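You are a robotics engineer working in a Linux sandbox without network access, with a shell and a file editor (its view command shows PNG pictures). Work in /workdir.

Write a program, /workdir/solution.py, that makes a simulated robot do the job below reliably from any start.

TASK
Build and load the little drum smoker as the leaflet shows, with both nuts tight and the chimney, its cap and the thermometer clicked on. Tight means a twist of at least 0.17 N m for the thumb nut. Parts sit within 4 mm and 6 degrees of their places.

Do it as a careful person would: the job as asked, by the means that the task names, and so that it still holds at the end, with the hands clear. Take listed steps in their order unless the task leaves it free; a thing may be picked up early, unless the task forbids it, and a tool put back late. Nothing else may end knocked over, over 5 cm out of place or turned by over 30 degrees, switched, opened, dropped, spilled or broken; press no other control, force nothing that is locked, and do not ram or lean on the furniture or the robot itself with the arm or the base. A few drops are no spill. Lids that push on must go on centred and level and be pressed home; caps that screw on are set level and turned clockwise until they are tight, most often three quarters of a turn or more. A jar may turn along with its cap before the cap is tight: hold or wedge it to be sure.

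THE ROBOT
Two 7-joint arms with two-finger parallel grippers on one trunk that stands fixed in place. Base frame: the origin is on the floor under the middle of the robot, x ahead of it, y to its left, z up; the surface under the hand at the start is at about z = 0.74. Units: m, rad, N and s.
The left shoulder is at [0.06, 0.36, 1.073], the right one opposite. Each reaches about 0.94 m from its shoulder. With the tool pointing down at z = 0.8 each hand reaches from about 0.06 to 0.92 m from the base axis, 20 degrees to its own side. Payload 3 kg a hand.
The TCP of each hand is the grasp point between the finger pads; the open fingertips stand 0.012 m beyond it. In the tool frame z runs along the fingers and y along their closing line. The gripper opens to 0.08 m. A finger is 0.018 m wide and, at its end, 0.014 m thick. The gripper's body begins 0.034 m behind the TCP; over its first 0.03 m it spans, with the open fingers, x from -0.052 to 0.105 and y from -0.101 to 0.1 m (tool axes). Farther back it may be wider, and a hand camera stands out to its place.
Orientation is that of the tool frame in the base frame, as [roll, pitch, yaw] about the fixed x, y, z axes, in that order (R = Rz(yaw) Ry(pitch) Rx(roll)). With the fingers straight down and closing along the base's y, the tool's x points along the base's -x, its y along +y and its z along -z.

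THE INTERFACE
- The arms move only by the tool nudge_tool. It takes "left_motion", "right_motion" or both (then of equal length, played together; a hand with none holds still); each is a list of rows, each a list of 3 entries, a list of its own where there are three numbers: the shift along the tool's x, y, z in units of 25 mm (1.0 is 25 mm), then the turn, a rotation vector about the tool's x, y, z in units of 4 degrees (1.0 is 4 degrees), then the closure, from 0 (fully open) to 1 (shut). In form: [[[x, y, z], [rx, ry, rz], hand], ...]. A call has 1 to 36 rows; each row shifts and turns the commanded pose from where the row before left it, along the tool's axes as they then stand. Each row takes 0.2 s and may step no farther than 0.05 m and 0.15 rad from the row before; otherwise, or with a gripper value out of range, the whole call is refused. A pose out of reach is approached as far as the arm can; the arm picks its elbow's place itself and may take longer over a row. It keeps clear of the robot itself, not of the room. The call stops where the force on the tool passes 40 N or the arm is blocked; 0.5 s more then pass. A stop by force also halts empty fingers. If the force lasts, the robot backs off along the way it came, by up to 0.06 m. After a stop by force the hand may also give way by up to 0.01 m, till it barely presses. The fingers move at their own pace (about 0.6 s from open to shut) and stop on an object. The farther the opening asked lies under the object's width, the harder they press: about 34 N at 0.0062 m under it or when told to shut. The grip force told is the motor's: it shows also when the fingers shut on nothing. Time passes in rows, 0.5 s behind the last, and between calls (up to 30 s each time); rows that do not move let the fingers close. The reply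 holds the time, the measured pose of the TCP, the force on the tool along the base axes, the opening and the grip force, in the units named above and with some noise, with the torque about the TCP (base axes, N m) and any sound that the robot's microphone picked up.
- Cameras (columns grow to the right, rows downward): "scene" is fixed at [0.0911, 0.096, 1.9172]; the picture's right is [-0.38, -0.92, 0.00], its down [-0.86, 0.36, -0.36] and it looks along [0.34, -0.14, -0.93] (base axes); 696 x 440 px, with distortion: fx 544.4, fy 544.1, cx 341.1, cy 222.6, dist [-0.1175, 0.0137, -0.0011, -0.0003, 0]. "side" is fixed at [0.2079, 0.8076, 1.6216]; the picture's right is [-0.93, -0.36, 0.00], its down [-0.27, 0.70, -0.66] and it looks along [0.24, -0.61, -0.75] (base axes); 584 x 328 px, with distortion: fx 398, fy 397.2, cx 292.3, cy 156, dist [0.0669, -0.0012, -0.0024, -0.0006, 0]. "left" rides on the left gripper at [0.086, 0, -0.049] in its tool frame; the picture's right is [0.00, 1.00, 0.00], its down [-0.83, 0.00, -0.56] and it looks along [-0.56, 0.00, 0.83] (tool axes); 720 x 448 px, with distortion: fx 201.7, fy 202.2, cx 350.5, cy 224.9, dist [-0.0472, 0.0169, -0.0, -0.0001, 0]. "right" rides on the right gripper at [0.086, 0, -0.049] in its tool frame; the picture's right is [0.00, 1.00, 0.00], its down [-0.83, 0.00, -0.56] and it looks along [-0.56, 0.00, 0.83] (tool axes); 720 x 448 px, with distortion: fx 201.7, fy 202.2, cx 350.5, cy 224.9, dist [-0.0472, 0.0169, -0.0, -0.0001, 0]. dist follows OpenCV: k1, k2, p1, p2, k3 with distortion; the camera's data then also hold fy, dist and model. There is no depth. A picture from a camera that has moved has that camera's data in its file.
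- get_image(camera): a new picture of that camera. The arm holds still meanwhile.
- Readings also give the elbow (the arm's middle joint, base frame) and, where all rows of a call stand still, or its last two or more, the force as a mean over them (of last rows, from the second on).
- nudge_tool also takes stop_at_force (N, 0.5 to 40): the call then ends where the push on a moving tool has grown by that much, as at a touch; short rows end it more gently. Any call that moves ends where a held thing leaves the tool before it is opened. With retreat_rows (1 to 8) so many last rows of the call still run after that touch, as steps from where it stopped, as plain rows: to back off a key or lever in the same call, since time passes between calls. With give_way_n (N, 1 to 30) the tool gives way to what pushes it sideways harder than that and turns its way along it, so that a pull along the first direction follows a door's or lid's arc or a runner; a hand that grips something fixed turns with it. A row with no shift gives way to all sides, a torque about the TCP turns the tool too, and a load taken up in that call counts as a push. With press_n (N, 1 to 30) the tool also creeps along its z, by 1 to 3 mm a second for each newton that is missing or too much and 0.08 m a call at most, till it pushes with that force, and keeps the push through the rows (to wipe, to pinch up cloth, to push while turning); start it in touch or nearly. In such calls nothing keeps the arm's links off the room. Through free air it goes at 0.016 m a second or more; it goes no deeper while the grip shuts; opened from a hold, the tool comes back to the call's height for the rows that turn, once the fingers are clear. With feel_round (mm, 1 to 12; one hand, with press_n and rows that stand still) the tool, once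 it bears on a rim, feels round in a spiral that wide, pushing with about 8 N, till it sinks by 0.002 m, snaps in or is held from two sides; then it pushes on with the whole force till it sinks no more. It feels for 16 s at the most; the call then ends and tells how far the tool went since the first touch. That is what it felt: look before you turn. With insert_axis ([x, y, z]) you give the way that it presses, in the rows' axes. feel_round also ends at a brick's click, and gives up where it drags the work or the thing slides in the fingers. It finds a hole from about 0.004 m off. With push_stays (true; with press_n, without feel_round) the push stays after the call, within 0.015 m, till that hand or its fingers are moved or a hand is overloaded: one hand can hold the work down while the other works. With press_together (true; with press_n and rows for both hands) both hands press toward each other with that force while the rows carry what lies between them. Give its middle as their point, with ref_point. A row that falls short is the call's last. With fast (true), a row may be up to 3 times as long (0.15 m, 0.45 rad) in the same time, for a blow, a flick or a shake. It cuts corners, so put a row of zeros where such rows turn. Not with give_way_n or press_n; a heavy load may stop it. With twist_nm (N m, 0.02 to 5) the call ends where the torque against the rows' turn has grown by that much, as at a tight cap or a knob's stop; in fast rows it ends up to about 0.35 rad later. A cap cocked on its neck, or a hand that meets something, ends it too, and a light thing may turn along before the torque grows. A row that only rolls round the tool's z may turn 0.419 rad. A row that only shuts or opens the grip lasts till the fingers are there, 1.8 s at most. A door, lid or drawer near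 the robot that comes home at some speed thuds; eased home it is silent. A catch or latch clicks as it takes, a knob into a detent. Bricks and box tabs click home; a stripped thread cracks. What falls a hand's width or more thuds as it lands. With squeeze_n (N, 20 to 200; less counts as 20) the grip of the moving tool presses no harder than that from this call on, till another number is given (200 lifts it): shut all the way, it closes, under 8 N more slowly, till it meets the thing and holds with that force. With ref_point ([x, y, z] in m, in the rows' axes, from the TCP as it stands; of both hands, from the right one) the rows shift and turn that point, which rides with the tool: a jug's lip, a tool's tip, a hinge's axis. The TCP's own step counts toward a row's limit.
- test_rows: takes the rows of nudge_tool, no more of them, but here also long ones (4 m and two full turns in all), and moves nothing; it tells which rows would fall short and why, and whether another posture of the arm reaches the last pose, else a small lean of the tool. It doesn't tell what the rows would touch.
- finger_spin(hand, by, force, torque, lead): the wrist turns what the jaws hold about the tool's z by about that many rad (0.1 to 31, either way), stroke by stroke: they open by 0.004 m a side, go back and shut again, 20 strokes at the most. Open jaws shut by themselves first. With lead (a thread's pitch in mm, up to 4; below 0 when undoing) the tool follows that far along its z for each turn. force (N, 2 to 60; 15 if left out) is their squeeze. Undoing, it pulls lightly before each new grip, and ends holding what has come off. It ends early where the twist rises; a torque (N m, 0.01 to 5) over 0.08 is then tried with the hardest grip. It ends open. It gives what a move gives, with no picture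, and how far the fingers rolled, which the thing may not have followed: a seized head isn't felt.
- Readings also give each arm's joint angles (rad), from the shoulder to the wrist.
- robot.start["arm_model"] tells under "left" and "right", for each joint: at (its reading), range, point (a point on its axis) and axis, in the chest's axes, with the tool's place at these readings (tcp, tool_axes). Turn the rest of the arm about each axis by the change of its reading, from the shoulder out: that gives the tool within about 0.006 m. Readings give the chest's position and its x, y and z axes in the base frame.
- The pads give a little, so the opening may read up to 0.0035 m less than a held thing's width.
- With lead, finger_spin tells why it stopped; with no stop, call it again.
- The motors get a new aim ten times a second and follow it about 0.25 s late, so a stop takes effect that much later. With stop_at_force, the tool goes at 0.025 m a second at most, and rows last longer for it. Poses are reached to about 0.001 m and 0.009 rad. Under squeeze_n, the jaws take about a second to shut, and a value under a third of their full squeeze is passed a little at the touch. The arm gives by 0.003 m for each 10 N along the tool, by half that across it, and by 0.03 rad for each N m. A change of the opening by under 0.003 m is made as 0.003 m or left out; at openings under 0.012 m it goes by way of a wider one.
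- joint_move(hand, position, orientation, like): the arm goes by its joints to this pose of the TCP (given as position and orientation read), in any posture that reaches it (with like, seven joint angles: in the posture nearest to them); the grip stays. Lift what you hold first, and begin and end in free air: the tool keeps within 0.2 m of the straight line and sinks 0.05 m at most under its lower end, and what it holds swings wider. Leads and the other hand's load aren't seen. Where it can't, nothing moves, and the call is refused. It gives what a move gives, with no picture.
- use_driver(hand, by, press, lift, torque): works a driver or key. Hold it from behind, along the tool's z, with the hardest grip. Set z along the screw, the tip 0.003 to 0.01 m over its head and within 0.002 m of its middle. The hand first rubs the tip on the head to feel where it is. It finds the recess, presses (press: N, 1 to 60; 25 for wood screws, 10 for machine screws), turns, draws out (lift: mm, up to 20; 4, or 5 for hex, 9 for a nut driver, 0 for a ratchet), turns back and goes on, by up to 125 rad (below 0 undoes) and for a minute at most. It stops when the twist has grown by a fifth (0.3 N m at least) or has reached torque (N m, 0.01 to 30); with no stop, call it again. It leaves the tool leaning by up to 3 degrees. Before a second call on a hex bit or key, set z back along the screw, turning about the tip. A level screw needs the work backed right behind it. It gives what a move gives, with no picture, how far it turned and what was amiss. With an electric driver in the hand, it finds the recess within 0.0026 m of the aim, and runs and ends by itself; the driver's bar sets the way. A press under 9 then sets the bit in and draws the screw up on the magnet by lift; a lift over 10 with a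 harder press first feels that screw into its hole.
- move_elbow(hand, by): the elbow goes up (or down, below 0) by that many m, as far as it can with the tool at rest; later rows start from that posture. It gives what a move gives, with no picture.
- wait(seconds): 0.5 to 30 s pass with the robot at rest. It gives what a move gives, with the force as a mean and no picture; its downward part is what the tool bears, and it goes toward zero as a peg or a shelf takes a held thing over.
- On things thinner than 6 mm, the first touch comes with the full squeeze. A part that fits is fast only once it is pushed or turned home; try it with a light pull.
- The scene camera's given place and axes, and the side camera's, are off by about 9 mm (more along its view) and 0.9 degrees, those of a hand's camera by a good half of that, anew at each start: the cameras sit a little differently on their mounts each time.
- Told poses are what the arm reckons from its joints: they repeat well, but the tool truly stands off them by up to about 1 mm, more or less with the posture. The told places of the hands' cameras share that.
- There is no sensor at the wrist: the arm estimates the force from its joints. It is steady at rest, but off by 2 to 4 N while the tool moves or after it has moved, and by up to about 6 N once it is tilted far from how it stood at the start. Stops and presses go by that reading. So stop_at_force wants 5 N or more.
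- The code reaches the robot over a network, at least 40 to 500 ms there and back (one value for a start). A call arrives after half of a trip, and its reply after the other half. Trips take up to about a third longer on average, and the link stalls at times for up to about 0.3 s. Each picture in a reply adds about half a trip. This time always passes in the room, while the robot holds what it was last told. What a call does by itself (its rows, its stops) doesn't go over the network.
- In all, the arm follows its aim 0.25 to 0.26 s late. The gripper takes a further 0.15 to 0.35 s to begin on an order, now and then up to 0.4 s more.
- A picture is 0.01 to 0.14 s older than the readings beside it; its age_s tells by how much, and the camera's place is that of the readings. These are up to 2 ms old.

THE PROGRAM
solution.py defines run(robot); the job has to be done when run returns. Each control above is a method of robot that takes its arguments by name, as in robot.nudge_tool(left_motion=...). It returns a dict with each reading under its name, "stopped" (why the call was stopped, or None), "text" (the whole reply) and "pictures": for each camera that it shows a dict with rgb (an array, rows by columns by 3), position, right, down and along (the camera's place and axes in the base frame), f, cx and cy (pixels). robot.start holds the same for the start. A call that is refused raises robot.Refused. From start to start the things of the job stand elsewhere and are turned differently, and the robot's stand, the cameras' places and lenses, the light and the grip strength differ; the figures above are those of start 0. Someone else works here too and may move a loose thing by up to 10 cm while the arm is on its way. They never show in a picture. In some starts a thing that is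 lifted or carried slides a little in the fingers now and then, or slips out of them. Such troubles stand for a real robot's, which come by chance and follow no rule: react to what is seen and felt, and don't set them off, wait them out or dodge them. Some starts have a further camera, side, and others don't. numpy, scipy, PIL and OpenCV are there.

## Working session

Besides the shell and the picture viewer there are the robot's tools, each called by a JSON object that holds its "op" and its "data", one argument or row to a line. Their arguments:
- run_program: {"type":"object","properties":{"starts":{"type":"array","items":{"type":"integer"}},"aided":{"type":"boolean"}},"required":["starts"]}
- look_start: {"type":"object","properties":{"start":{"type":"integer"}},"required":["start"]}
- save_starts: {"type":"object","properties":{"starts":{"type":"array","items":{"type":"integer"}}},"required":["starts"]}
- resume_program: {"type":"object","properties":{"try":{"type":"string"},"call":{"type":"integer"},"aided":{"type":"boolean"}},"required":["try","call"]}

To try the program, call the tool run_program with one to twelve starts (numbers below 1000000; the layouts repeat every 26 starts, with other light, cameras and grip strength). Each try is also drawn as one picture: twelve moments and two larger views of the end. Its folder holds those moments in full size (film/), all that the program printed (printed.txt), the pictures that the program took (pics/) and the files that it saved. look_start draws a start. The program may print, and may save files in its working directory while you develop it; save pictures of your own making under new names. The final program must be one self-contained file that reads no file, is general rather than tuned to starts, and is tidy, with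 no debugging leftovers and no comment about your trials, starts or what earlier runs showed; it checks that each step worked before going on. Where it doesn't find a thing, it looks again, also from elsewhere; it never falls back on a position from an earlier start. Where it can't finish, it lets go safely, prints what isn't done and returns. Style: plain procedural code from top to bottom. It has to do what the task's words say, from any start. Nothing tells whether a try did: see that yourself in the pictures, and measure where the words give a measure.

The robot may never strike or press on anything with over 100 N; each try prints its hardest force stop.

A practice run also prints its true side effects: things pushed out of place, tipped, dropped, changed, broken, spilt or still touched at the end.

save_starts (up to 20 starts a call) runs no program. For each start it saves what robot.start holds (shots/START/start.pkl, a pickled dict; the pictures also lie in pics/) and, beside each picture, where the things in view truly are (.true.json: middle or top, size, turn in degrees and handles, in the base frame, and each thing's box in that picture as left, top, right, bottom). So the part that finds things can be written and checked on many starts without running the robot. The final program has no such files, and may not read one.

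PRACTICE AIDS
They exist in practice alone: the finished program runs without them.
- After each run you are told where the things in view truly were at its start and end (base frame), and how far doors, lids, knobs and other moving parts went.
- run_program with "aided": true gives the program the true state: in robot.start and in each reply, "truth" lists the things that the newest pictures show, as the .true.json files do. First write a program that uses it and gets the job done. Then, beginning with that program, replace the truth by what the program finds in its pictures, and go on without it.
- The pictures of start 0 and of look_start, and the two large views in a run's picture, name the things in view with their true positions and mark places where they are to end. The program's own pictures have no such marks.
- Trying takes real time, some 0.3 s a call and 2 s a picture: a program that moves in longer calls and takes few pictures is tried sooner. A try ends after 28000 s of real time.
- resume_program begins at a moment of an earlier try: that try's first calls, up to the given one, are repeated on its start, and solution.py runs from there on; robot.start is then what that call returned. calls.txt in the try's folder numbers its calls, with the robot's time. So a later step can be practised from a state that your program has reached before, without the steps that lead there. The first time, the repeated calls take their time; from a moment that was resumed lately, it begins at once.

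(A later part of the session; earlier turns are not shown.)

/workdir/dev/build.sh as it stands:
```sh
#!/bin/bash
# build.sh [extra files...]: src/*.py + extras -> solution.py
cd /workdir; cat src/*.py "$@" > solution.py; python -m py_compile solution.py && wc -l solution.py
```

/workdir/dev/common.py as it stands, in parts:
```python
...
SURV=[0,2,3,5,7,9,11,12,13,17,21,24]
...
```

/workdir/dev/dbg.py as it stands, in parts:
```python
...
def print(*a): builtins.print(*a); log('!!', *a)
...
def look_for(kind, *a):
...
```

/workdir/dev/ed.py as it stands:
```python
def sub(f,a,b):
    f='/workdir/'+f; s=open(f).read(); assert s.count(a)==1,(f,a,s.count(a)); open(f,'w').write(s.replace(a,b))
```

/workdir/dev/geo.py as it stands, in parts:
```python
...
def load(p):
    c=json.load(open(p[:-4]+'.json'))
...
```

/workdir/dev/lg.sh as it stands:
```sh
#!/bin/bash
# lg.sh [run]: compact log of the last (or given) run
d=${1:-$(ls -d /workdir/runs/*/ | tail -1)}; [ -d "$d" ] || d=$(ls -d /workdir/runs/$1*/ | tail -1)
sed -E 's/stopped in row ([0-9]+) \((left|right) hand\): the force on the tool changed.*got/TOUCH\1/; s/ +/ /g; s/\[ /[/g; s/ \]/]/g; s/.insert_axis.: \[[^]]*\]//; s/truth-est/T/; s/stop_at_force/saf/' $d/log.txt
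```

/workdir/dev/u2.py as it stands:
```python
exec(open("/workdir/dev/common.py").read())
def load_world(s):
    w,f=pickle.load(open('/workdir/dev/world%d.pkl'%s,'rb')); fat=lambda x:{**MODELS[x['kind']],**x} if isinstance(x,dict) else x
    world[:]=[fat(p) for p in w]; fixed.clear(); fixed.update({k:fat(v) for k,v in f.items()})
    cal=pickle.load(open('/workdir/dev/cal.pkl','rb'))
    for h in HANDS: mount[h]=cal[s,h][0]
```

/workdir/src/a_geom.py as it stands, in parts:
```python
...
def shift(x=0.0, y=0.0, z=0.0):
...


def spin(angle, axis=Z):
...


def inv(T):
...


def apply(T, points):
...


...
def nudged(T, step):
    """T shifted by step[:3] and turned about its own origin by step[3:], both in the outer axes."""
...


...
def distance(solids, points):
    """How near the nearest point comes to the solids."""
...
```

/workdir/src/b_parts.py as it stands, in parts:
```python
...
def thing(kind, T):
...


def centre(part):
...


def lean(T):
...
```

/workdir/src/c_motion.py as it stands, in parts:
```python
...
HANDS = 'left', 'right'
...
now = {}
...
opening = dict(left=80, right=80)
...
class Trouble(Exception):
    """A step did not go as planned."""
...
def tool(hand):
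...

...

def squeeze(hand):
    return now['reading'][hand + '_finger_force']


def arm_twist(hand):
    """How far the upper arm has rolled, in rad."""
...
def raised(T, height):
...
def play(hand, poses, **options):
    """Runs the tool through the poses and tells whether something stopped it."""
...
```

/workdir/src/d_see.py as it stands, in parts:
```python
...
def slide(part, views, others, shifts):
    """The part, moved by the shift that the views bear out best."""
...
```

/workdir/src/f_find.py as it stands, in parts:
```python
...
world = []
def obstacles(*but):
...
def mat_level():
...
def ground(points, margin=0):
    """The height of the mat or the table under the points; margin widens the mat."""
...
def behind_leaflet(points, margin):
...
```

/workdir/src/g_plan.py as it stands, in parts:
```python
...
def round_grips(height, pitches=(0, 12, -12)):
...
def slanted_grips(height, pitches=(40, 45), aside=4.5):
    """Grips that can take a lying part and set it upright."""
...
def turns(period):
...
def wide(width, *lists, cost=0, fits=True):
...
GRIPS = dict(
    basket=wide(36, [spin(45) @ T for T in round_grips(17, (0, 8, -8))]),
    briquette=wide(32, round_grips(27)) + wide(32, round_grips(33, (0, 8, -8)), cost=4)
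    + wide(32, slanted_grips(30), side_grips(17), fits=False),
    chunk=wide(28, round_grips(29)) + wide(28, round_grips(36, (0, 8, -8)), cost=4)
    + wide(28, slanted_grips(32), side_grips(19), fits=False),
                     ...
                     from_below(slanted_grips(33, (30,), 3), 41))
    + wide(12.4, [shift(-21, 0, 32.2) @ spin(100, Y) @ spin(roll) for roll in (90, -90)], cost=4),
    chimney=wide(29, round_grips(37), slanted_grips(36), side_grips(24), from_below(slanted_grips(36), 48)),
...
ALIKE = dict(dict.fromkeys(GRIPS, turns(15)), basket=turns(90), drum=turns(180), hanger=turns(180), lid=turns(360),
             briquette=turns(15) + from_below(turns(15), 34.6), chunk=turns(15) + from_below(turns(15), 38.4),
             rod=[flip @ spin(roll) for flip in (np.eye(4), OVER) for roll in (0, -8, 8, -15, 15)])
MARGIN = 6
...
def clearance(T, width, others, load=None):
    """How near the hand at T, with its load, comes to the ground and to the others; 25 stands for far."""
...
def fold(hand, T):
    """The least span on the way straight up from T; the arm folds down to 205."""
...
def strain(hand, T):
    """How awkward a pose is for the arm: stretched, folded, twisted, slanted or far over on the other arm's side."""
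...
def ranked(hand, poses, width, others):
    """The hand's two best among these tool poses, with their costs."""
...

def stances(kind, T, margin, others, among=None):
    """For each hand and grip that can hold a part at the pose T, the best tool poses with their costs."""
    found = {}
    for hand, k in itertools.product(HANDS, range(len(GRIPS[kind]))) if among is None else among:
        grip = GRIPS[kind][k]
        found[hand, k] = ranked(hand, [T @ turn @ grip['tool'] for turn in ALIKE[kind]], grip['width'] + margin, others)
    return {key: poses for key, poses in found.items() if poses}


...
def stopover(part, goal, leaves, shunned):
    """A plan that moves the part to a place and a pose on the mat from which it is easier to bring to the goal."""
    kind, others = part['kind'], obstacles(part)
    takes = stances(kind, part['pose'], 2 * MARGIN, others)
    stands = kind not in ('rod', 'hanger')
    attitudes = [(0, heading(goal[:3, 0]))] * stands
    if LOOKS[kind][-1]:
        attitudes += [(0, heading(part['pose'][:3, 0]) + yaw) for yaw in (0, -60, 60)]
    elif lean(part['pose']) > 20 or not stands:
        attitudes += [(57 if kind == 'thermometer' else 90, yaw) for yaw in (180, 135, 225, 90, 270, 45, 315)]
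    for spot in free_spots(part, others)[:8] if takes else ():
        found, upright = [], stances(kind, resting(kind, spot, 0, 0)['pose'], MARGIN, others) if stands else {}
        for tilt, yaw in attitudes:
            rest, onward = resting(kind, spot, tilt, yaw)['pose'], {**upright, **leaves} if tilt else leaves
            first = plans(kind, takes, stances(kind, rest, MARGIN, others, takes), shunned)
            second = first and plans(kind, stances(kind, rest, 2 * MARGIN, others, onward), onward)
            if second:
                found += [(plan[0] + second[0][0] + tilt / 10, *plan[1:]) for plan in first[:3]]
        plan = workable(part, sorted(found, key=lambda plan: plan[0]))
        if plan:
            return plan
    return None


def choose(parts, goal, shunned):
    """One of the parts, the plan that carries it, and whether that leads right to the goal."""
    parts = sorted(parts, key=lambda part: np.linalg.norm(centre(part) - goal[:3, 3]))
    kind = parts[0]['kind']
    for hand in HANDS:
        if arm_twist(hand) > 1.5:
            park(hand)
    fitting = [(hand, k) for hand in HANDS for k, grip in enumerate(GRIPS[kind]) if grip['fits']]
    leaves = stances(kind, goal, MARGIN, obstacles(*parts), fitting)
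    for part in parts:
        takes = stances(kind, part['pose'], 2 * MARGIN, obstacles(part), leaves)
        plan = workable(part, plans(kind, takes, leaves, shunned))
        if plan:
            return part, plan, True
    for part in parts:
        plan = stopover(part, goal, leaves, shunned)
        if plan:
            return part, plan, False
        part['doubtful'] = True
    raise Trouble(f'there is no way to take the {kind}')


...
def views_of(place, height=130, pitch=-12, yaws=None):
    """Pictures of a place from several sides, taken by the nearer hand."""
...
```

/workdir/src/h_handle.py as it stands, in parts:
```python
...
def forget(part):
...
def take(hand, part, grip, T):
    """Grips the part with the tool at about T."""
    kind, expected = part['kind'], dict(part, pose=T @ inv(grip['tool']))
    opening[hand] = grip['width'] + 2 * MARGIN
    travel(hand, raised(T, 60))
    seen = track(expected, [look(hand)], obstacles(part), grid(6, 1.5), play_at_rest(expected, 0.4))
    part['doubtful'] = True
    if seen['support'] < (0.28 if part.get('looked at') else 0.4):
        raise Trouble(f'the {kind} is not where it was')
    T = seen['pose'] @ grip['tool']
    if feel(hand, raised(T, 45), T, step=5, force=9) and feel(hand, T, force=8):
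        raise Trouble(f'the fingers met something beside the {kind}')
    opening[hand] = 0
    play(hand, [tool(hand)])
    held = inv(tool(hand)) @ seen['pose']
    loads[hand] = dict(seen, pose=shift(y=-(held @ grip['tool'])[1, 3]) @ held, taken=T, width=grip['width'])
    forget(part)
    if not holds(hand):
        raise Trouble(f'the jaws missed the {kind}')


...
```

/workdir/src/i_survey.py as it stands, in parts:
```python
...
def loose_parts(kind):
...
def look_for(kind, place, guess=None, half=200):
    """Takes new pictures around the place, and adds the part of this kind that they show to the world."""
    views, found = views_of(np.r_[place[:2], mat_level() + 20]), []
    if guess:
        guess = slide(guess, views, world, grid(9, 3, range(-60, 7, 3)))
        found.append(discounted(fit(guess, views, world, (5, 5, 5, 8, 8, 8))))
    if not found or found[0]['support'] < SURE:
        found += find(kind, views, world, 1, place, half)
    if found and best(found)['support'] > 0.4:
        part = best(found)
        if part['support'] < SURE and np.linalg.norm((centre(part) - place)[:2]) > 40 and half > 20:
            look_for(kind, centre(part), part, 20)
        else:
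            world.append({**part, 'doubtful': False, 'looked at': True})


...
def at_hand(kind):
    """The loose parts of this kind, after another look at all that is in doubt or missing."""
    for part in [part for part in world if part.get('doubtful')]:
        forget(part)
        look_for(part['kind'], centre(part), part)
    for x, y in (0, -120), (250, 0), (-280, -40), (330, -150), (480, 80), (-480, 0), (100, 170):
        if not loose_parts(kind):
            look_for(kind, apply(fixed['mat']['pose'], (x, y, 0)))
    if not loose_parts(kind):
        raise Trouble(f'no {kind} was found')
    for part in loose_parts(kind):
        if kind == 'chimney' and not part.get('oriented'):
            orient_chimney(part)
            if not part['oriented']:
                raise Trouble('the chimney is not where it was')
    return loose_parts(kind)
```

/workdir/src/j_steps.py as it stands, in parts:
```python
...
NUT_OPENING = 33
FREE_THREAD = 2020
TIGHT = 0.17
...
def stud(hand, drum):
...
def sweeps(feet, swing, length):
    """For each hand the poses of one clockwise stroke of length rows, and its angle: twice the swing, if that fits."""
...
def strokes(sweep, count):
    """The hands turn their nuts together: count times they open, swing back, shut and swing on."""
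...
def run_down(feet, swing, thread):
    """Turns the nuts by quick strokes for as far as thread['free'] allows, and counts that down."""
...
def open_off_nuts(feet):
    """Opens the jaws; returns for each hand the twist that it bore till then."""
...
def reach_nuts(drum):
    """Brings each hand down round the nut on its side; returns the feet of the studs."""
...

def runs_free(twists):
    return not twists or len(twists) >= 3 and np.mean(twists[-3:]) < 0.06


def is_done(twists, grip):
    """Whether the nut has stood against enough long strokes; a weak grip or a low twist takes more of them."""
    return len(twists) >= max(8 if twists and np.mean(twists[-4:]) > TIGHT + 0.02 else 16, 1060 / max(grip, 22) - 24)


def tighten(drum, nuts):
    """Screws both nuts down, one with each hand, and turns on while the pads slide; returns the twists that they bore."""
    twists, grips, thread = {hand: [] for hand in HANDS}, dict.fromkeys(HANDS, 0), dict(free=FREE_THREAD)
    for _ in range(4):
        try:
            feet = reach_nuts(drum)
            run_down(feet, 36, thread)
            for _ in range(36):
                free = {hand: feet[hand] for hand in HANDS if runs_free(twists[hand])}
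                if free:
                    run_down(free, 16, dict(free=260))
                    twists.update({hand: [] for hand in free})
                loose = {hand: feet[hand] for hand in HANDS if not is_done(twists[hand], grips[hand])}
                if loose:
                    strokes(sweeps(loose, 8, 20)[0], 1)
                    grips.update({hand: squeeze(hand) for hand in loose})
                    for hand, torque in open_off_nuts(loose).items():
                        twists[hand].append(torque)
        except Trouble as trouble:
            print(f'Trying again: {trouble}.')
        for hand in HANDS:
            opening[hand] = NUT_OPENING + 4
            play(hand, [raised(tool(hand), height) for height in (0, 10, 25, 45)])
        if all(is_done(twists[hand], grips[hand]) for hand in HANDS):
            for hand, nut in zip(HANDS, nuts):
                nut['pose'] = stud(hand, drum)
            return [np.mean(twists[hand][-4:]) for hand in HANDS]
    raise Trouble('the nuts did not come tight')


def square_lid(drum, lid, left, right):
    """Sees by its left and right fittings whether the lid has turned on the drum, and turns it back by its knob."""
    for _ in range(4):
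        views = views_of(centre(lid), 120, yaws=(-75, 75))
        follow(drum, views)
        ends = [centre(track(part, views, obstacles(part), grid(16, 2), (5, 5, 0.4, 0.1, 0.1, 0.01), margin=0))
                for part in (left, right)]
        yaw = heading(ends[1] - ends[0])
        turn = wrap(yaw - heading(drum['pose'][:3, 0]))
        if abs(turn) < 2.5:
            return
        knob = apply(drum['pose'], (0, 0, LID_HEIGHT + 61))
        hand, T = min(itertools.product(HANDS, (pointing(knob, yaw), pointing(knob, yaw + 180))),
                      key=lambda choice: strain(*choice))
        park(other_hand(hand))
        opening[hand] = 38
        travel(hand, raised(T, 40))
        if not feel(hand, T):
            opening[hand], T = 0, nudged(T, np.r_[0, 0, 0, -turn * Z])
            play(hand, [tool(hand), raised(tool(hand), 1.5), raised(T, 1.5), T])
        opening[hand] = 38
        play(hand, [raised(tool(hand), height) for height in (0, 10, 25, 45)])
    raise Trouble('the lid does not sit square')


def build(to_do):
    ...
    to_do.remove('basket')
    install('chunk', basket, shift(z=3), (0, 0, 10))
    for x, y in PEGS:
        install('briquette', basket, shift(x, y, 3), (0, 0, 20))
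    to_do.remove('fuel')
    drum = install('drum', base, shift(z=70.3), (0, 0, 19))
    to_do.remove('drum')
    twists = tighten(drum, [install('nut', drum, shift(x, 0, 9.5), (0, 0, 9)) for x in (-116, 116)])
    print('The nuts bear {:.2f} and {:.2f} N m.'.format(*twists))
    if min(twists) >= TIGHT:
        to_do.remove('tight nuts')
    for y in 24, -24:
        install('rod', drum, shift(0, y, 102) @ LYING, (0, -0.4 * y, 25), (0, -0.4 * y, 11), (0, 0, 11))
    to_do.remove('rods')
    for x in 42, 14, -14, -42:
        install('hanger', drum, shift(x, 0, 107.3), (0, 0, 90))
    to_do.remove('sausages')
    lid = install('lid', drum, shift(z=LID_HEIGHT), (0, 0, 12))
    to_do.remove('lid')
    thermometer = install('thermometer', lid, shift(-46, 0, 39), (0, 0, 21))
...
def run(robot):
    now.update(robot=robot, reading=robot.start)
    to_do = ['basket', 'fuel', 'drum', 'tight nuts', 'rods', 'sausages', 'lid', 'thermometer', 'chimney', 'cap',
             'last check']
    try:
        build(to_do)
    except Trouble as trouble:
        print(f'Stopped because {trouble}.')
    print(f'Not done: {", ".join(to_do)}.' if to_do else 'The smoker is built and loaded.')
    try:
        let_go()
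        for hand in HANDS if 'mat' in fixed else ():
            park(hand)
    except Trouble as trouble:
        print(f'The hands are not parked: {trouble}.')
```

```bash
cd /workdir; dev/lg.sh 036 | awk '/== 18/,/== 21/' | cut -c1-190 | grep -v " pic " | sed -E 's/ q3 [-0-9.]+//; s/ Mz[-0-9.]+//'
```

```text
== 18 install thermometer
 plan thermometer [-161.9 -202.2 -0.4] l0.0 y-90.0 s0.79 right [0. 0. 34.5] pitch 12 cpu 1.9
156 t533/2 r nudge 12 {'fast': True} [-163.4 -202.1 94.8] y75 l12.2 F [-0.6 1.3 0.7] gap 47.0/0 
 take [0.3 0.3 0.3 -0.1 0.1 -0.] thermometer [-162.2 -201.9 -0.1] l0.2 y75.0 s0.63 
158 t537/2 r nudge 14 {'saf': 9} [-162.4 -201.2 34.5] y75 l12.2 F [0.3 1.3 1.8] gap 47.0/0 
159 t538/2 r nudge 1 [-162.4 -201.2 34.5] y75 l12.2 F [0.2 1.6 1.9] gap 34.9/24 
160 t542/5 r nudge 14 [-46.2 3.7 289.2] y74 l12.4 F [-0.8 1.6 1.3] gap 34.9/24 
 measure_load [-0. -0. -0.6 0.1 -0.1 -0.] thermometer [-45.9 2.9 254.3] l0.3 y74.7 s0.58 
 follow [0.7 0.2 0.1 0. -0. 0.1] lid [1.7 3.6 181.9] l0.0 y-90.2 s0.75 T[-0.6 -0.4 0.7] tilt 0 yaw -89.0
162 t544/4 r nudge 2 [-44.7 3.5 278.8] y75 l12.0 F [-0.8 1.8 1.4] gap 34.9/24 
163 t546/6 r nudge 9 {'saf': 6} [-44.3 3.4 264.7] y75 l12.0 F [-0.3 1.7 -0.7] gap 34.7/24 TOUCH7 
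 lowered 9.8
164 t548/8 r nudge 5 {'press_n': 15} [-45.3 3.7 258.4] y75 l12.4 F [-3.3 0.3 12.4] gap 34.7/25 
165 t550/4 r nudge 6 [-44.5 4.2 317.3] y75 l12.4 F [0.5 2.1 0.5] gap 42.8/0 
166 t551/1 r nudge 3 [-44.4 3.8 284.6] y74 l0.3 F [0.1 0.6 -0.4] gap 0.0/19 
167 t553/4 r nudge 6 {'saf': 6} [-44.9 4.3 275.5] y74 l0.3 F [0.4 1.8 1.5] gap 0.0/18 TOUCH6 
168 t555/7 r nudge 5 {'press_n': 22} [-45.1 4.1 270.6] y75 l0.3 F [-1.8 0.1 20.] gap 0.0/20 {'heard': 'snap'}
169 t556/2 r nudge 2 [-43.7 3.9 309.3] y74 l0.6 F [0.2 0.6 0.6] gap 0.0/19 
 confirm [0.2 0.2 0.2 -0.2 0.1 0.] thermometer [-44.6 4. 221.1] l0.2 y-90.2 s0.70 
## saved 18 at call 170 real 1433 cpu 103
== 19 install chimney
171 t564/5 r nudge 19 {'fast': True} [299.4 -65.8 64.2] y-89 l12.0 F [-0.7 1.4 -0.1] gap 79.9/0 
173 t569/4 r nudge 17 {'fast': True} [298.8 -66.9 62.3] y89 l12.0 F [-0.8 0.3 1.6] gap 79.9/0 
 oriented chimney [321. -66.8 15.] l90.1 y-91.4 s0.56 [0. 1. -0.]
175 t574/4 r nudge 15 {'fast': True} [576.2 -118.1 349.5] y-0 l0.1 F [-1. 1.3 1.1] gap 79.9/0 
176 t580/4 r joint 0 {'hand': 'right'} [576.4 -118.6 349.4] y0 l0.1 F [-0.2 0.3 1.3] gap 79.9/0 
 plan chimney [321. -66.8 15.] l90.1 y-91.4 s0.56 STOPOVER right [-4.5 0. 24.] pitch 90 cpu 4.7
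178 t588/3 r nudge 14 {'fast': True} [296.5 -65.9 79.9] y89 l0.3 F [-1.4 0. 0.7] gap 41.0/0 
 take [0. -0.2 -0.1 0. -0. -0.1] chimney [321.2 -66.8 14.9] l90.1 y-91.5 s0.65 
180 t592/4 r nudge 14 {'saf': 9} [297.7 -66.6 18.7] y89 l0.4 F [1. 0.8 1.6] gap 41.0/0 
181 t594/3 r nudge 1 [297.8 -66.7 18.7] y89 l0.4 F [0.6 0.5 1.4] gap 28.3/23 
182 t597/7 r nudge 12 [75.9 -222.6 39.3] y135 l0.3 F [0.2 2.2 2.] gap 28.3/24 
183 t599/4 r nudge 6 {'saf': 6} [75.8 -221.9 18.6] y135 l0.5 F [-1.5 1.6 -0.1] gap 28.3/24 TOUCH6 
184 t601/5 r nudge 6 [76. -222.3 83.4] y135 l0.5 F [-1.2 1.3 0.5] gap 37.3/0 
 plan chimney [92.4 -205.4 14.9] l90.1 y-99.4 s0.65 right [-4.5 0. 36.] pitch 40 cpu 0.9
186 t605/3 r nudge 9 {'fast': True} [66.2 -230.5 79.2] y135 l50.2 F [-0.2 -0.2 -0.4] gap 41.2/0 
 take [0.4 -0. 0. 0. 0. -0.1] chimney [92.4 -204.9 14.9] l90.1 y-104.2 s0.52 
188 t609/5 r nudge 13 {'saf': 9} [67.4 -231. 18.7] y135 l50.1 F [-0.5 0.3 -0.4] gap 41.2/0 
189 t610/3 r nudge 1 [67.5 -231. 18.6] y135 l50.1 F [-0.6 0.5 -0.4] gap 28.4/24 
190 t615/12 r nudge 21 [50.2 3.6 280.4] y90 l39.8 F [-0.8 2.7 1.3] gap 28.4/24 
 measure_load [0. 0.1 0.1 0. -0.1 0.] chimney [46.7 4.2 244.] l0.1 y89.8 s0.54 
 follow [-0.1 0.7 0.5 -0. 0. 0.2] lid [1. 3.5 182.4] l0.0 y-90.0 s0.72 T[-0.4 -0.1 0.2] tilt 0 yaw -90.0
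192 t617/2 r nudge 2 [49.5 3.3 272.9] y90 l39.7 F [-0.8 2.4 1.2] gap 28.4/24 
193 t619/6 r nudge 8 {'saf': 6} [50.6 3.8 263.2] y90 l40.2 F [0.4 1.9 1.5] gap 28.4/24 TOUCH6 
 lowered 6.7
194 t620/8 r nudge 5 {'press_n': 15} [50. 4.1 257.3] y90 l40.5 F [-2.9 1.4 13.8] gap 28.4/24 
195 t622/4 r nudge 6 [49.2 4.4 316.4] y90 l40.5 F [-1.5 3. 2.5] gap 37.4/0 
196 t624/2 r nudge 7 [46.4 2.8 291.] y90 l0.3 F [-0.6 2. 0.6] gap 10.4/0 
197 t626/3 r nudge 5 {'saf': 6} [46.1 3.5 281.5] y90 l0.2 F [0.7 1.4 1.7] gap 10.4/0 TOUCH5 
198 t628/8 r nudge 5 {'press_n': 22} [46.1 3.7 280.1] y90 l0.4 F [-5.3 -2.6 22.9] gap 10.4/0 {'heard': 'snap'}
199 t629/2 r nudge 2 [45.4 3.4 319.9] y90 l0.6 F [-1. 1.3 0.5] gap 10.4/0 
 confirm [0.1 -0.2 0. 0. 0. 0.] chimney [46.1 3.5 220.4] l0.1 y-90.0 s0.86 
## saved 19 at call 200 real 1554 cpu 110
== 20 install cap
 plan cap [94.6 -133.9 0.1] l0.0 y-90.0 s0.88 right [0. 0. 15.5] pitch 0 cpu 5.1
202 t638/4 r nudge 11 {'fast': True} [94.4 -134.7 76.2] y75 l0.1 F [-0.4 1.5 1.1] gap 48.4/0 
 take [-0. 0. 0. -0. 0. 0.] cap [94.6 -133.9 0.1] l0.0 y75.0 s0.00 
!! Trying again: the cap is not where it was.
204 t642/3 r nudge 12 {'fast': True} [94.7 -133.9 209.6] y-15 l11.9 F [-0.9 0.3 0.8] gap 79.9/0 
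206 t645/2 r nudge 9 {'fast': True} [94.4 -134.1 149.5] y45 l12.0 F [0.2 1.5 1.5] gap 79.9/0 
208 t648/2 r nudge 10 {'fast': True} [94.9 -134.1 219.9] y105 l11.9 F [-0.4 1.5 1.] gap 79.9/0 
 look_for cap ['cap [181. -172.3 0.6] l0.0 y-90.0 s0.86 ']
 plan cap [181. -172.3 0.6] l0.0 y-90.0 s0.86 right [0. 0. 15.5] pitch 0 cpu 3.4
211 t656/2 r nudge 9 {'fast': True} [181.1 -172.5 77.5] y120 l0.2 F [0.2 0.7 1.6] gap 48.1/0 
 take [-0.2 -0. 0.1 0. -0. 0.] cap [181.1 -172.5 0.7] l0.0 y120.0 s0.73 
213 t660/3 r nudge 13 {'saf': 9} [180.2 -172.9 15.4] y120 l0.2 F [0. 2.1 -0.1] gap 48.1/0 
214 t661/2 r nudge 1 [180.3 -172.9 15.3] y120 l0.2 F [0. 2.1 0.1] gap 36.4/24 
215 t665/5 r nudge 14 [46.4 3.7 298.9] y90 l0.1 F [0.2 1.8 1.1] gap 36.4/24 
 measure_load [0.1 0. 0.7 -0. -0.2 -0.] cap [46.9 4. 284.2] l0.2 y90.2 s0.50 
 follow [-0.1 -0.2 0. 0. 0. -0.] chimney [46.4 3.3 220.4] l0.0 y-90.0 s0.76 
217 t667/2 r nudge 2 [44.1 3. 289.8] y90 l0.1 F [-0.5 0.4 1.7] gap 36.4/24 
218 t669/5 r nudge 7 {'saf': 6} [45.3 3.5 275.1] y90 l0.1 F [-0.1 0.7 2.8] gap 36.4/24 TOUCH7 
 lowered 1.0
219 t671/6 r nudge 5 {'press_n': 15} [45.7 3.2 274.] y90 l0.2 F [-3.2 -1. 12.9] gap 36.4/24 {'heard': 'snap'}
220 t673/4 r nudge 6 [45.7 3.4 332.3] y90 l0.5 F [1.1 2.3 0.6] gap 44.5/0 
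 confirm [-0. -0.3 -0.1 0.1 -0. -0.] cap [46.6 3.3 258.6] l0.1 y-90.0 s0.57 
## saved 20 at call 221 real 1623 cpu 120
222 t677/3 r nudge 13 {'fast': True} [576.6 -117. 351.2] y0 l0.3 F [-0.8 1.3 1.3] gap 44.5/0 
223 t681/2 l nudge 12 {'fast': True} [1.6 2.3 336.6] y-75 l11.9 F [-1.2 -1.2 0.] gap 79.9/0 
225 t685/2 l nudge 15 {'fast': True} [0.5 3.9 335.8] y71 l12.0 F [1.2 -2.6 -0.2] gap 79.9/0 
 follow [-1.9 0.1 -0. 0. -0. 0.1] drum [0.9 1.3 71.2] l0.0 y-90.0 s0.54 T[-0.1 -0.3 -0.6] tilt 0 yaw 90.0
 square_lid [2.2 0.4 0.1 0. -0. -0.] thermometer [-45.6 3.8 221.4] l0.0 y-89.9 s0.92 
 square_lid [1.7 1.1 0.1 -0. -0. 0.] cap [45.4 3.2 258.8] l0.0 y-89.9 s0.83 
!! Not done: tight nuts.
227 t689/3 l nudge 12 {'fast': True} [-465.9 -119.7 346.9] y0 l0.1 F [-1.5 -1.7 -2.3] gap 79.9/0 
real 1638 cpu 121
```

```bash
cd /workdir; for r in 029 030 032 033 035; do d=$(ls -d runs/$r*); echo $d $(grep -oE "gap (2[0-9]|3[0-9])\.[0-9]/[0-9]+" $d/log.txt | awk -F/ '$2>5{print $2}' | sort -n | uniq -c | tr '\n' ' '); done; python - <<'EOF'
import pickle
st=pickle.load(open('/workdir/shots/5/start.pkl','rb'))
print([k for k in st]); print(st['text'][:1500])
EOF
cat runs/036*/calls.txt | sed -n 1,5p; ls runs/036*; grep -n "saved" runs/036*/log.txt
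```

```text
runs/029_start29 9 30 45 31 7 32
runs/030_start37 2 31 32 32
runs/032_start38 24 31 2 32
runs/033_start50 16 34
runs/035_start31 1 23 41 24 2 25
['stopped', 'text', 'clock', 'left_position', 'left_orientation', 'left_wrist_force', 'left_torque', 'left_finger_gap', 'left_finger_force', 'left_joint angles', 'left_elbow', 'right_position', 'right_orientation', 'right_wrist_force', 'right_torque', 'right_finger_gap', 'right_finger_force', 'right_joint angles', 'right_elbow', 'chest position', 'chest axes', 'pictures', 'arm_model']
clock: 0.0
left_position: [0.5986, 0.1712, 1.0936]
left_orientation: [-3.141, 0.0, -3.14]
left_wrist_force: [0.0, 0.0, 0.0]
left_torque: [0.0, 0.0, 0.0]
left_finger_gap: 0.08
left_finger_force: 0.1
left_joint angles: [0.227, 0.052, 0.113, 1.944, -0.007, 1.145, 0.342]
left_elbow: [0.1539, 0.329, 1.384]
right_position: [0.5882, -0.3759, 1.0665]
right_orientation: [3.14, 0.0, 3.141]
right_wrist_force: [0.0, 0.0, 0.0]
right_torque: [0.0, 0.0, 0.0]
right_finger_gap: 0.08
right_finger_force: 0.1
right_joint angles: [-0.033, -0.052, 0.002, 2.143, 0.002, 1.049, -0.03]
right_elbow: [0.1261, -0.362, 1.3931]
chest position: [-0.0002, 0.0001, 1.0729]
chest axes: [[1.0, 0.0004, 0.0], [-0.0004, 1.0, 0.0], [0.0, 0.0, 1.0]]
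1 2.5 s nudge_tool
2 5.9 s nudge_tool
3 6.4 s get_image
4 8.8 s nudge_tool
5 9.3 s get_image
calls.txt
film
film.png
log.txt
pics
printed.txt
solution.py
state_00.pkl
state_07.pkl
state_08.pkl
state_09.pkl
state_10.pkl
state_17.pkl
state_18.pkl
state_19.pkl
state_20.pkl
tracks.pkl
67:## saved 00 at call 39 real 144 cpu 63
87:## saved 07 at call 52 real 224 cpu 65
107:## saved 08 at call 65 real 283 cpu 68
126:## saved 09 at call 77 real 328 cpu 71
313:## saved 10 at call 142 real 1344 cpu 99
333:## saved 17 at call 154 real 1375 cpu 100
356:## saved 18 at call 170 real 1433 cpu 103
395:## saved 19 at call 200 real 1554 cpu 110
426:## saved 20 at call 221 real 1623 cpu 120
```

```bash
cd /workdir; cat > /tmp/e3.py <<'EOF'
exec(open('/workdir/dev/ed.py').read())
s=open('src/j_steps.py').read()
a=s.index('def runs_free'); b=s.index('def square_lid')
s=s[:a]+'''def runs_free(twists):
    return not twists or len(twists) == 4 and np.mean(twists) < 0.06


def is_done(twists):
    """Whether the nut has stood against enough long strokes. Each takes it on a little, the more the harder it twists."""
    return len(twists) >= 8 and len(twists) >= min(33 * (1.35 * TIGHT / max(np.mean(twists), 0.01) - 1), 28)


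def tighten(drum, nuts):
    """Screws both nuts down, one with each hand, and turns on while the pads slide; returns the twists that they bore."""
    twists, thread = {hand: [] for hand in HANDS}, dict(free=FREE_THREAD)
    for _ in range(4):
        try:
            feet = reach_nuts(drum)
            run_down(feet, 36, thread)
            for _ in range(40):
                free = {hand: feet[hand] for hand in HANDS if runs_free(twists[hand])}
                if free:
                    run_down(free, 16, dict(free=260))
                    twists.update({hand: [] for hand in free})
                loose = {hand: feet[hand] for hand in HANDS if not is_done(twists[hand])}
                if loose:
                    strokes(sweeps(loose, 8, 20)[0], 1)
                    for hand, torque in open_off_nuts(loose).items():
                        twists[hand].append(torque)
        except Trouble as trouble:
            print(f'Trying again: {trouble}.')
        for hand in HANDS:
            opening[hand] = NUT_OPENING + 4
            play(hand, [raised(tool(hand), height) for height in (0, 10, 25, 45)])
        if all(is_done(twists[hand]) for hand in HANDS):
            for hand, nut in zip(HANDS, nuts):
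                nut['pose'] = stud(hand, drum)
            return [np.mean(twists[hand]) for hand in HANDS]
    raise Trouble('the nuts did not come tight')


'''+s[b:]
open('src/j_steps.py','w').write(s)
sub('src/c_motion.py','''def squeeze(hand):
    return now['reading'][hand + '_finger_force']


''','')
sub('src/j_steps.py','''    print('The nuts bear {:.2f} and {:.2f} N m.'.format(*twists))
    if min(twists) >= TIGHT:
        to_do.remove('tight nuts')
''','''    print('The nuts stand against {:.2f} and {:.2f} N m, where the pads slide.'.format(*twists))
    to_do.remove('nuts')
    if min(twists) >= TIGHT:
        to_do.remove('proof that the nuts are tight')
''')
sub('src/j_steps.py','''    to_do = ['basket', 'fuel', 'drum', 'tight nuts', 'rods', 'sausages', 'lid', 'thermometer', 'chimney', 'cap',
             'last check']''','''    to_do = ['basket', 'fuel', 'drum', 'nuts', 'proof that the nuts are tight', 'rods', 'sausages', 'lid',
             'thermometer', 'chimney', 'cap', 'last check']''')
sub('dev/u4.py',"'tight nuts', 'rods'","'nuts', 'proof that the nuts are tight', 'rods'")
EOF
python /tmp/e3.py
cat > /tmp/t1.py <<'EOF'
exec(open("/workdir/dev/u2.py").read())
load_world(11)
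B=world[0]['pose']; print(B[:3,3])
for p in world: print(p['kind'], centre(p).round(), round(lean(p['pose'])), p['pose'][:3,2].round(2), round(p.get('support',0),2))
t=loose_parts('thermometer')[0]
others=[p for p in obstacles(t) if p['kind'] in ('base','rack','leaflet','block','rests','chimney','cap')]
st=stances('thermometer',t['pose'],12,others)
for k,v in st.items(): print(k,[round(c,1) for c,_ in v],[round(fold(k[0],T)) for _,T in v])
EOF
python /tmp/t1.py
```

```text
[566.66 155.57 750.91]
base [566. 156. 807.] 0 [-0. -0.  1.] 0
rack [548. 360. 801.] 0 [-0. -0.  1.] 0.4
block [378. 360. 764.] 0 [-0. -0.  1.] 0.46
leaflet [805. 151. 872.] 30 [0.49 0.08 0.87] 0.81
hanger [488. 360. 817.] 0 [-0. -0.  1.] 0.63
hanger [528. 361. 816.] 0 [ 0. -0.  1.] 0.63
hanger [568. 360. 816.] 0 [ 0. -0.  1.] 0.61
hanger [608. 360. 817.] 0 [-0. -0.  1.] 0.58
drum [461. 537. 812.] 0 [ 0. -0.  1.] 0.78
lid [ 603. -238.  784.] 0 [ 0.01 -0.    1.  ] 0.81
basket [ 404. -205.  762.] 0 [-0.    0.01  1.  ] 0.67
rod [361. 220. 765.] 90 [-0. -1. -0.] 0.75
rod [417. 220. 765.] 90 [ 0. -1. -0.] 0.73
briquette [325. -97. 768.] 1 [ 0.01 -0.01  1.  ] 0.96
briquette [385.  -4. 768.] 0 [0. 0. 1.] 0.95
briquette [583. -45. 768.] 0 [ 0. -0.  1.] 0.95
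briquette [650. -73. 768.] 0 [-0.  0.  1.] 0.92
nut [395.  91. 761.] 0 [-0.  0.  1.] 0.81
nut [319. 105. 762.] 1 [ 0.   -0.01  1.  ] 0.71
cap [318. -15. 761.] 2 [0.03 0.01 1.  ] 0.76
chunk [ 371. -333.  754.] 90 [-0.07 -1.    0.  ] 0.55
chimney [308.  47. 767.] 71 [0.92 0.21 0.33] 0.56
thermometer [386. 383. 771.] 0 [-0.  0.  1.] 0.83
rests [361. 220. 759.] 0 [0. 0. 1.] 0
rests [417. 220. 759.] 0 [0. 0. 1.] 0
```

```bash
cd /workdir; cat >> /tmp/t1.py <<'EOF'
for k,g in enumerate(GRIPS['thermometer']):
    Ts=[t['pose']@turn@g['tool'] for turn in turns(15)]
    ok=[T for T in Ts if max(strain('left',T),strain('left',raised(T,60)))<np.inf]
    print(k,round(180-lean(g['tool'])),g['tool'][:3,3],len(ok),[(round(fold('left',T)),round(float(clearance(T,g['width']+12,others)),1)) for T in ok][:12])
EOF
python /tmp/t1.py | tail -17 | cut -c1-250; grep -n "thermom" shots/11/pics/*scene.true.json | head -3; python -c "
import json,glob
for s in (11,5,0):
  for f in glob.glob(f'/workdir/shots/{s}/pics/*.true.json'):
    for t in json.load(open(f))['things']:
        if 'therm' in t['name']: print(s,t)
"
```

```text
rests [361. 220. 759.] 0 [0. 0. 1.] 0
rests [417. 220. 759.] 0 [0. 0. 1.] 0
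0 0 [ 0.  0. 33.] 19 [(239, -22.6), (239, -15.4), (239, -3.3), (239, -3.3), (239, -3.3), (239, -3.4), (239, -3.4), (239, -3.4), (239, -1.3), (239, -14.7), (239, -18.4), (239, -18.5)]
1 12 [ 0.   0.  34.5] 13 [(245, -19.8), (233, -4.6), (223, -2.1), (213, -2.9), (217, -18.2), (227, -21.8), (238, -18.3), (284, -13.4), (283, -1.9), (280, -17.1), (274, -20.1), (266, -19.1)]
2 12 [ 0.   0.  34.5] 15 [(238, -20.4), (250, -23.4), (260, -12.4), (270, -2.7), (277, -2.7), (282, -3.0), (284, -2.6), (283, -1.9), (280, -9.1), (274, -20.1), (266, -18.4), (256, -23.4)]
3 25 [ 0.    0.   36.12] 10 [(257, -9.3), (234, -0.0), (221, -21.8), (244, -23.1), (336, -13.4), (335, -15.0), (328, -27.2), (316, -21.9), (300, -28.7), (280, -24.0)]
4 35 [-2.  0. 33.] 10 [(272, -1.1), (239, -0.3), (221, -19.6), (254, -28.8), (378, -14.9), (377, -26.4), (368, -28.8), (352, -28.9), (330, -28.3), (302, -16.4)]
5 45 [-2.  0. 33.] 10 [(287, -4.0), (246, -4.0), (224, -13.1), (265, -26.7), (417, -20.6), (415, -28.9), (404, -28.8), (385, -28.8), (358, -21.7), (325, -7.9)]
6 65 [ 0.  0. 32.] 0 []
7 90 [ 0.  0. 32.] 0 []
8 115 [ 0.  0. 32.] 0 []
9 65 [ 0.  0. 32.] 0 []
10 90 [ 0.  0. 32.] 0 []
11 115 [ 0.  0. 32.] 0 []
12 150 [-3. -0.  8.] 0 []
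13 80 [-21.    0.   32.2] 0 []
14 80 [-21.    0.   32.2] 0 []
```

```bash
cd /workdir; cat > /tmp/e4.py <<'EOF'
exec(open('/workdir/dev/ed.py').read())
g='src/g_plan.py'
sub(g,'''def stances(kind, T, margin, others, among=None):''','''def stances(kind, T, others, among=None):''')
sub(g,'''grip['width'] + margin, others)''','''grip['width'] + MARGIN, others)''')
sub(g,'''    takes = stances(kind, part['pose'], 2 * MARGIN, others)''','''    takes = stances(kind, part['pose'], others)''')
sub(g,'''['pose'], MARGIN, others) if stands''','''['pose'], others) if stands''')
sub(g,'''stances(kind, rest, MARGIN, others, takes)''','''stances(kind, rest, others, takes)''')
sub(g,'''stances(kind, rest, 2 * MARGIN, others, onward)''','''stances(kind, rest, others, onward)''')
sub(g,'''stances(kind, goal, MARGIN, obstacles(*parts), fitting)''','''stances(kind, goal, obstacles(*parts), fitting)''')
sub(g,'''stances(kind, part['pose'], 2 * MARGIN, obstacles(part), leaves)''','''stances(kind, part['pose'], obstacles(part), leaves)''')
sub(g,'''    + wide(12.4, [shift(-21, 0, 32.2) @ spin(100, Y) @ spin(roll) for roll in (90, -90)], cost=4),''',
'''    + wide(35, round_grips(38), slanted_grips(38, (30,), 2), cost=2)
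    + wide(12.4, [shift(-21, 0, 32.2) @ spin(100, Y) @ spin(roll) for roll in (90, -90)], cost=4),''')
sub('src/h_handle.py','''    opening[hand] = grip['width'] + 2 * MARGIN
''','''    opening[hand] = max(grip['width'] + 2 * MARGIN, grip['width'] + MARGIN,
                        key=lambda width: min(clearance(T, width, obstacles(part)), 2))
''')
EOF
python /tmp/e4.py; grep -n MARGIN src/*.py | cut -c1-150
cat > dev/mc.py <<'EOF'
# random nudges of the small late parts: how often is there no plan?  python mc.py SEED N
exec(open("/workdir/dev/u2.py").read())
parked=lambda h: True
arm_twist=lambda h: 0
workable=lambda p,c: c[0][1:] if c else None
rng=np.random.default_rng(int(sys.argv[1]))
ORDER=['basket','chunk','briquette','drum','nut','rod','hanger','lid','thermometer','chimney','cap']
def goal_of(kind,B):
    return B@dict(basket=shift(z=28),chunk=shift(z=31),briquette=shift(42,0,31),drum=shift(z=70.3),nut=shift(116*rng.choice([-1,1]),0,80),lid=shift(z=181.5),thermometer=shift(-46,0,220.5),chimney=shift(45,0,219.5),cap=shift(45,0,257.8))[kind]
for it in range(int(sys.argv[2])):
    s=rng.choice(SURV); load_world(s); B=world[0]['pose']
    kind=rng.choice(['basket','chunk','briquette','drum','nut','lid','thermometer','thermometer','thermometer','chimney','chimney','cap'])
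    if not loose_parts(kind): continue
    part=loose_parts(kind)[0]
    for _ in range(200):
        d=rng.uniform(-100,100,2)
        if np.hypot(*d)>100: continue
        T=nudged(part['pose'],np.r_[d,0,0,0,rng.uniform(-180,180)]); P=apply(T,part['cloud'])
        if ground(apply(T,part['middle']),-12)!=mat_level() or behind_leaflet(P,5).any(): continue
        if min(distance(o['solids'],apply(inv(o['pose']),P)) for o in obstacles(part))>4 and all(np.linalg.norm((centre(o)-apply(T,part['middle']))[:2])>80 for o in obstacles(part) if o['kind'] in('base','drum','lid','basket')): break
    else: continue
    part['pose']=T; k=ORDER.index(kind)
    world[:]=[p for p in world if p['kind'] not in ORDER[:k]]
    if k>3: world.append(dict(thing('drum',B@shift(z=70.3)),home=True))
    if k>7: world.append(dict(thing('lid',B@shift(z=181.5)),home=True))
    if k in(1,2): world.append(dict(thing('basket',B@shift(z=28)),home=True))
    G=goal_of(kind,B); t=time.time(); o=''
    for _ in range(4):
        try: part,(hand,grip,T,leave),direct=choose([part],G,[])
        except Trouble as e: o+='NO WAY'; break
        o+='%s%s p%.0f s%.1f c%.1f|'%('' if direct else 'STOP ',hand[0],180-lean(grip['tool']),strain(hand,T),clearance(T,grip['width']+6,obstacles(part)))
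        if direct: break
        part['pose']=leave@inv(grip['tool'])
    near=min(obstacles(part),key=lambda q:distance(q['solids'],apply(inv(q['pose']),P)))
    print(s,kind,apply(inv(B),P.mean(0)).round(),'l%.0f'%lean(T),near['kind'],'%.0f'%distance(near['solids'],apply(inv(near['pose']),P)),o,'%.0fs'%(time.time()-t),flush=True)
EOF
timeout 200 python -u dev/u4.py 11 | cut -c1-300
```

```text
src/g_plan.py:61:MARGIN = 6
src/g_plan.py:130:        found[hand, k] = ranked(hand, [T @ turn @ grip['tool'] for turn in ALIKE[kind]], grip['width'] + MARGIN, others)
src/g_plan.py:167:        load, width = dict(part, pose=inv(grip['tool'])), grip['width'] + 2 * MARGIN
src/h_handle.py:21:    opening[hand] = max(grip['width'] + 2 * MARGIN, grip['width'] + MARGIN,
src/h_handle.py:112:    opening[hand] = min(max(gap(hand), part['width']) + MARGIN + 2, 80)

== 11 [566.66 155.57] chun STOP r p90 s3.6/0.0 c7/6STOP r p40 s4.3/3.3 c3/3l p0 s0.7/0.0 c17/9 19s| The nuts stand against 9.00 and 9.00 N m, where the pads slide.
chim r p45 s3.0/3.8 c9/12 | 
```

```bash
cd /workdir; cat > /tmp/e5.py <<'EOF'
exec(open('/workdir/dev/ed.py').read())
i='src/i_survey.py'
sub(i,'''    views, found = views_of(np.r_[place[:2], mat_level() + 20]), []
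    if guess:
''','''    views, found = views_of(np.r_[place[:2], mat_level() + 20], 250 if kind == 'drum' else 130), []
    if guess:
        forget(guess)
''')
sub(i,'''        forget(part)
        look_for(part['kind']''','''        look_for(part['kind']''')
sub('src/g_plan.py','''        found[hand, k] = ranked(hand, [T @ turn @ grip['tool'] for turn in ALIKE[kind]], grip['width'] + MARGIN, others)
''','''        poses = [T @ turn @ grip['tool'] for turn in ALIKE[kind]]
        found[hand, k] = ranked(hand, poses, grip['width'] + MARGIN, others)
''')
EOF
python /tmp/e5.py; dev/build.sh dev/dbg.py; (nice -n 19 python -u dev/mc.py 1 150 > /tmp/mc1.txt 2>&1 &)
```

```text
1735 solution.py
```

{"op": "run_program", "data": {
  "starts": [27]
}}

```text
start 27: the program ran to its end; ended at 884 s after 333 calls; force stops 0; side effects: none; picture: runs/037_start27/film.png
truly, at the start (base frame, m): charcoal basket middle [0.477, -0.204, 0.762], turned 172.0 degrees; briquette middle [0.674, -0.075, 0.769], turned 12.0 degrees; briquette middle [0.616, -0.1, 0.769], turned -90.0 degrees; briquette middle [0.557, -0.09, 0.769], turned -17.0 degrees; briquette middle [0.427, -0.026, 0.769], turned 31.0 degrees; hickory chunk middle [0.431, -0.079, 0.771], turned 92.0 degrees; smoker drum middle [0.558, 0.505, 0.812], turned -36.0 degrees; hanging rod middle [0.411, 0.17, 0.767], turned -90.0 degrees; hanging rod middle [0.466, 0.17, 0.767], turned -90.0 degrees; sausage hanger middle [0.537, 0.31, 0.817], turned 0.0 degrees; sausage hanger middle [0.577, 0.31, 0.817], turned 0.0 degrees; sausage hanger middle [0.617, 0.31, 0.817], turned 0.0 degrees; sausage hanger middle [0.657, 0.31, 0.817], turned 0.0 degrees; smoker lid middle [0.721, -0.264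, 0.785], turned -20.0 degrees; thumb nut middle [0.582, -0.168, 0.763], turned -23.0 degrees; thumb nut middle [0.491, 0.04, 0.763], turned -50.0 degrees
truly, at the end (base frame, m): charcoal basket middle [0.618, 0.11, 0.79], turned 179.0 degrees; briquette middle [0.618, 0.068, 0.8], turned -2.0 degrees; briquette middle [0.658, 0.108, 0.8], turned -30.0 degrees; briquette middle [0.619, 0.152, 0.8], turned -18.0 degrees; briquette middle [0.577, 0.111, 0.8], turned 75.0 degrees; hickory chunk middle [0.619, 0.111, 0.802], turned 89.0 degrees; smoker drum middle [0.617, 0.109, 0.882], turned -90.0 degrees; hanging rod middle [0.594, 0.11, 0.925], turned -90.0 degrees; hanging rod middle [0.641, 0.11, 0.925], turned -90.0 degrees; sausage hanger middle [0.618, 0.151, 0.897], turned -89.0 degrees; sausage hanger middle [0.618, 0.123, 0.897], turned -90.0 degrees; sausage hanger middle [0.618, 0.067, 0.897], turned -90.0 degrees; sausage hanger middle [0.618, 0.095, 0.897], turned -90.0 degrees; smoker lid middle [0.619, 0.11, 0.967], turned -89.0 degrees; thumb nut middle [0.618, -0.008, 0.837], turned -42.0 degrees; thumb nut middle [0.616, 0.224, 0.837], turned -153.0 degrees
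The nuts stand against 0.23 and 0.29 N m, where the pads slide.
The smoker is built and loaded.
```

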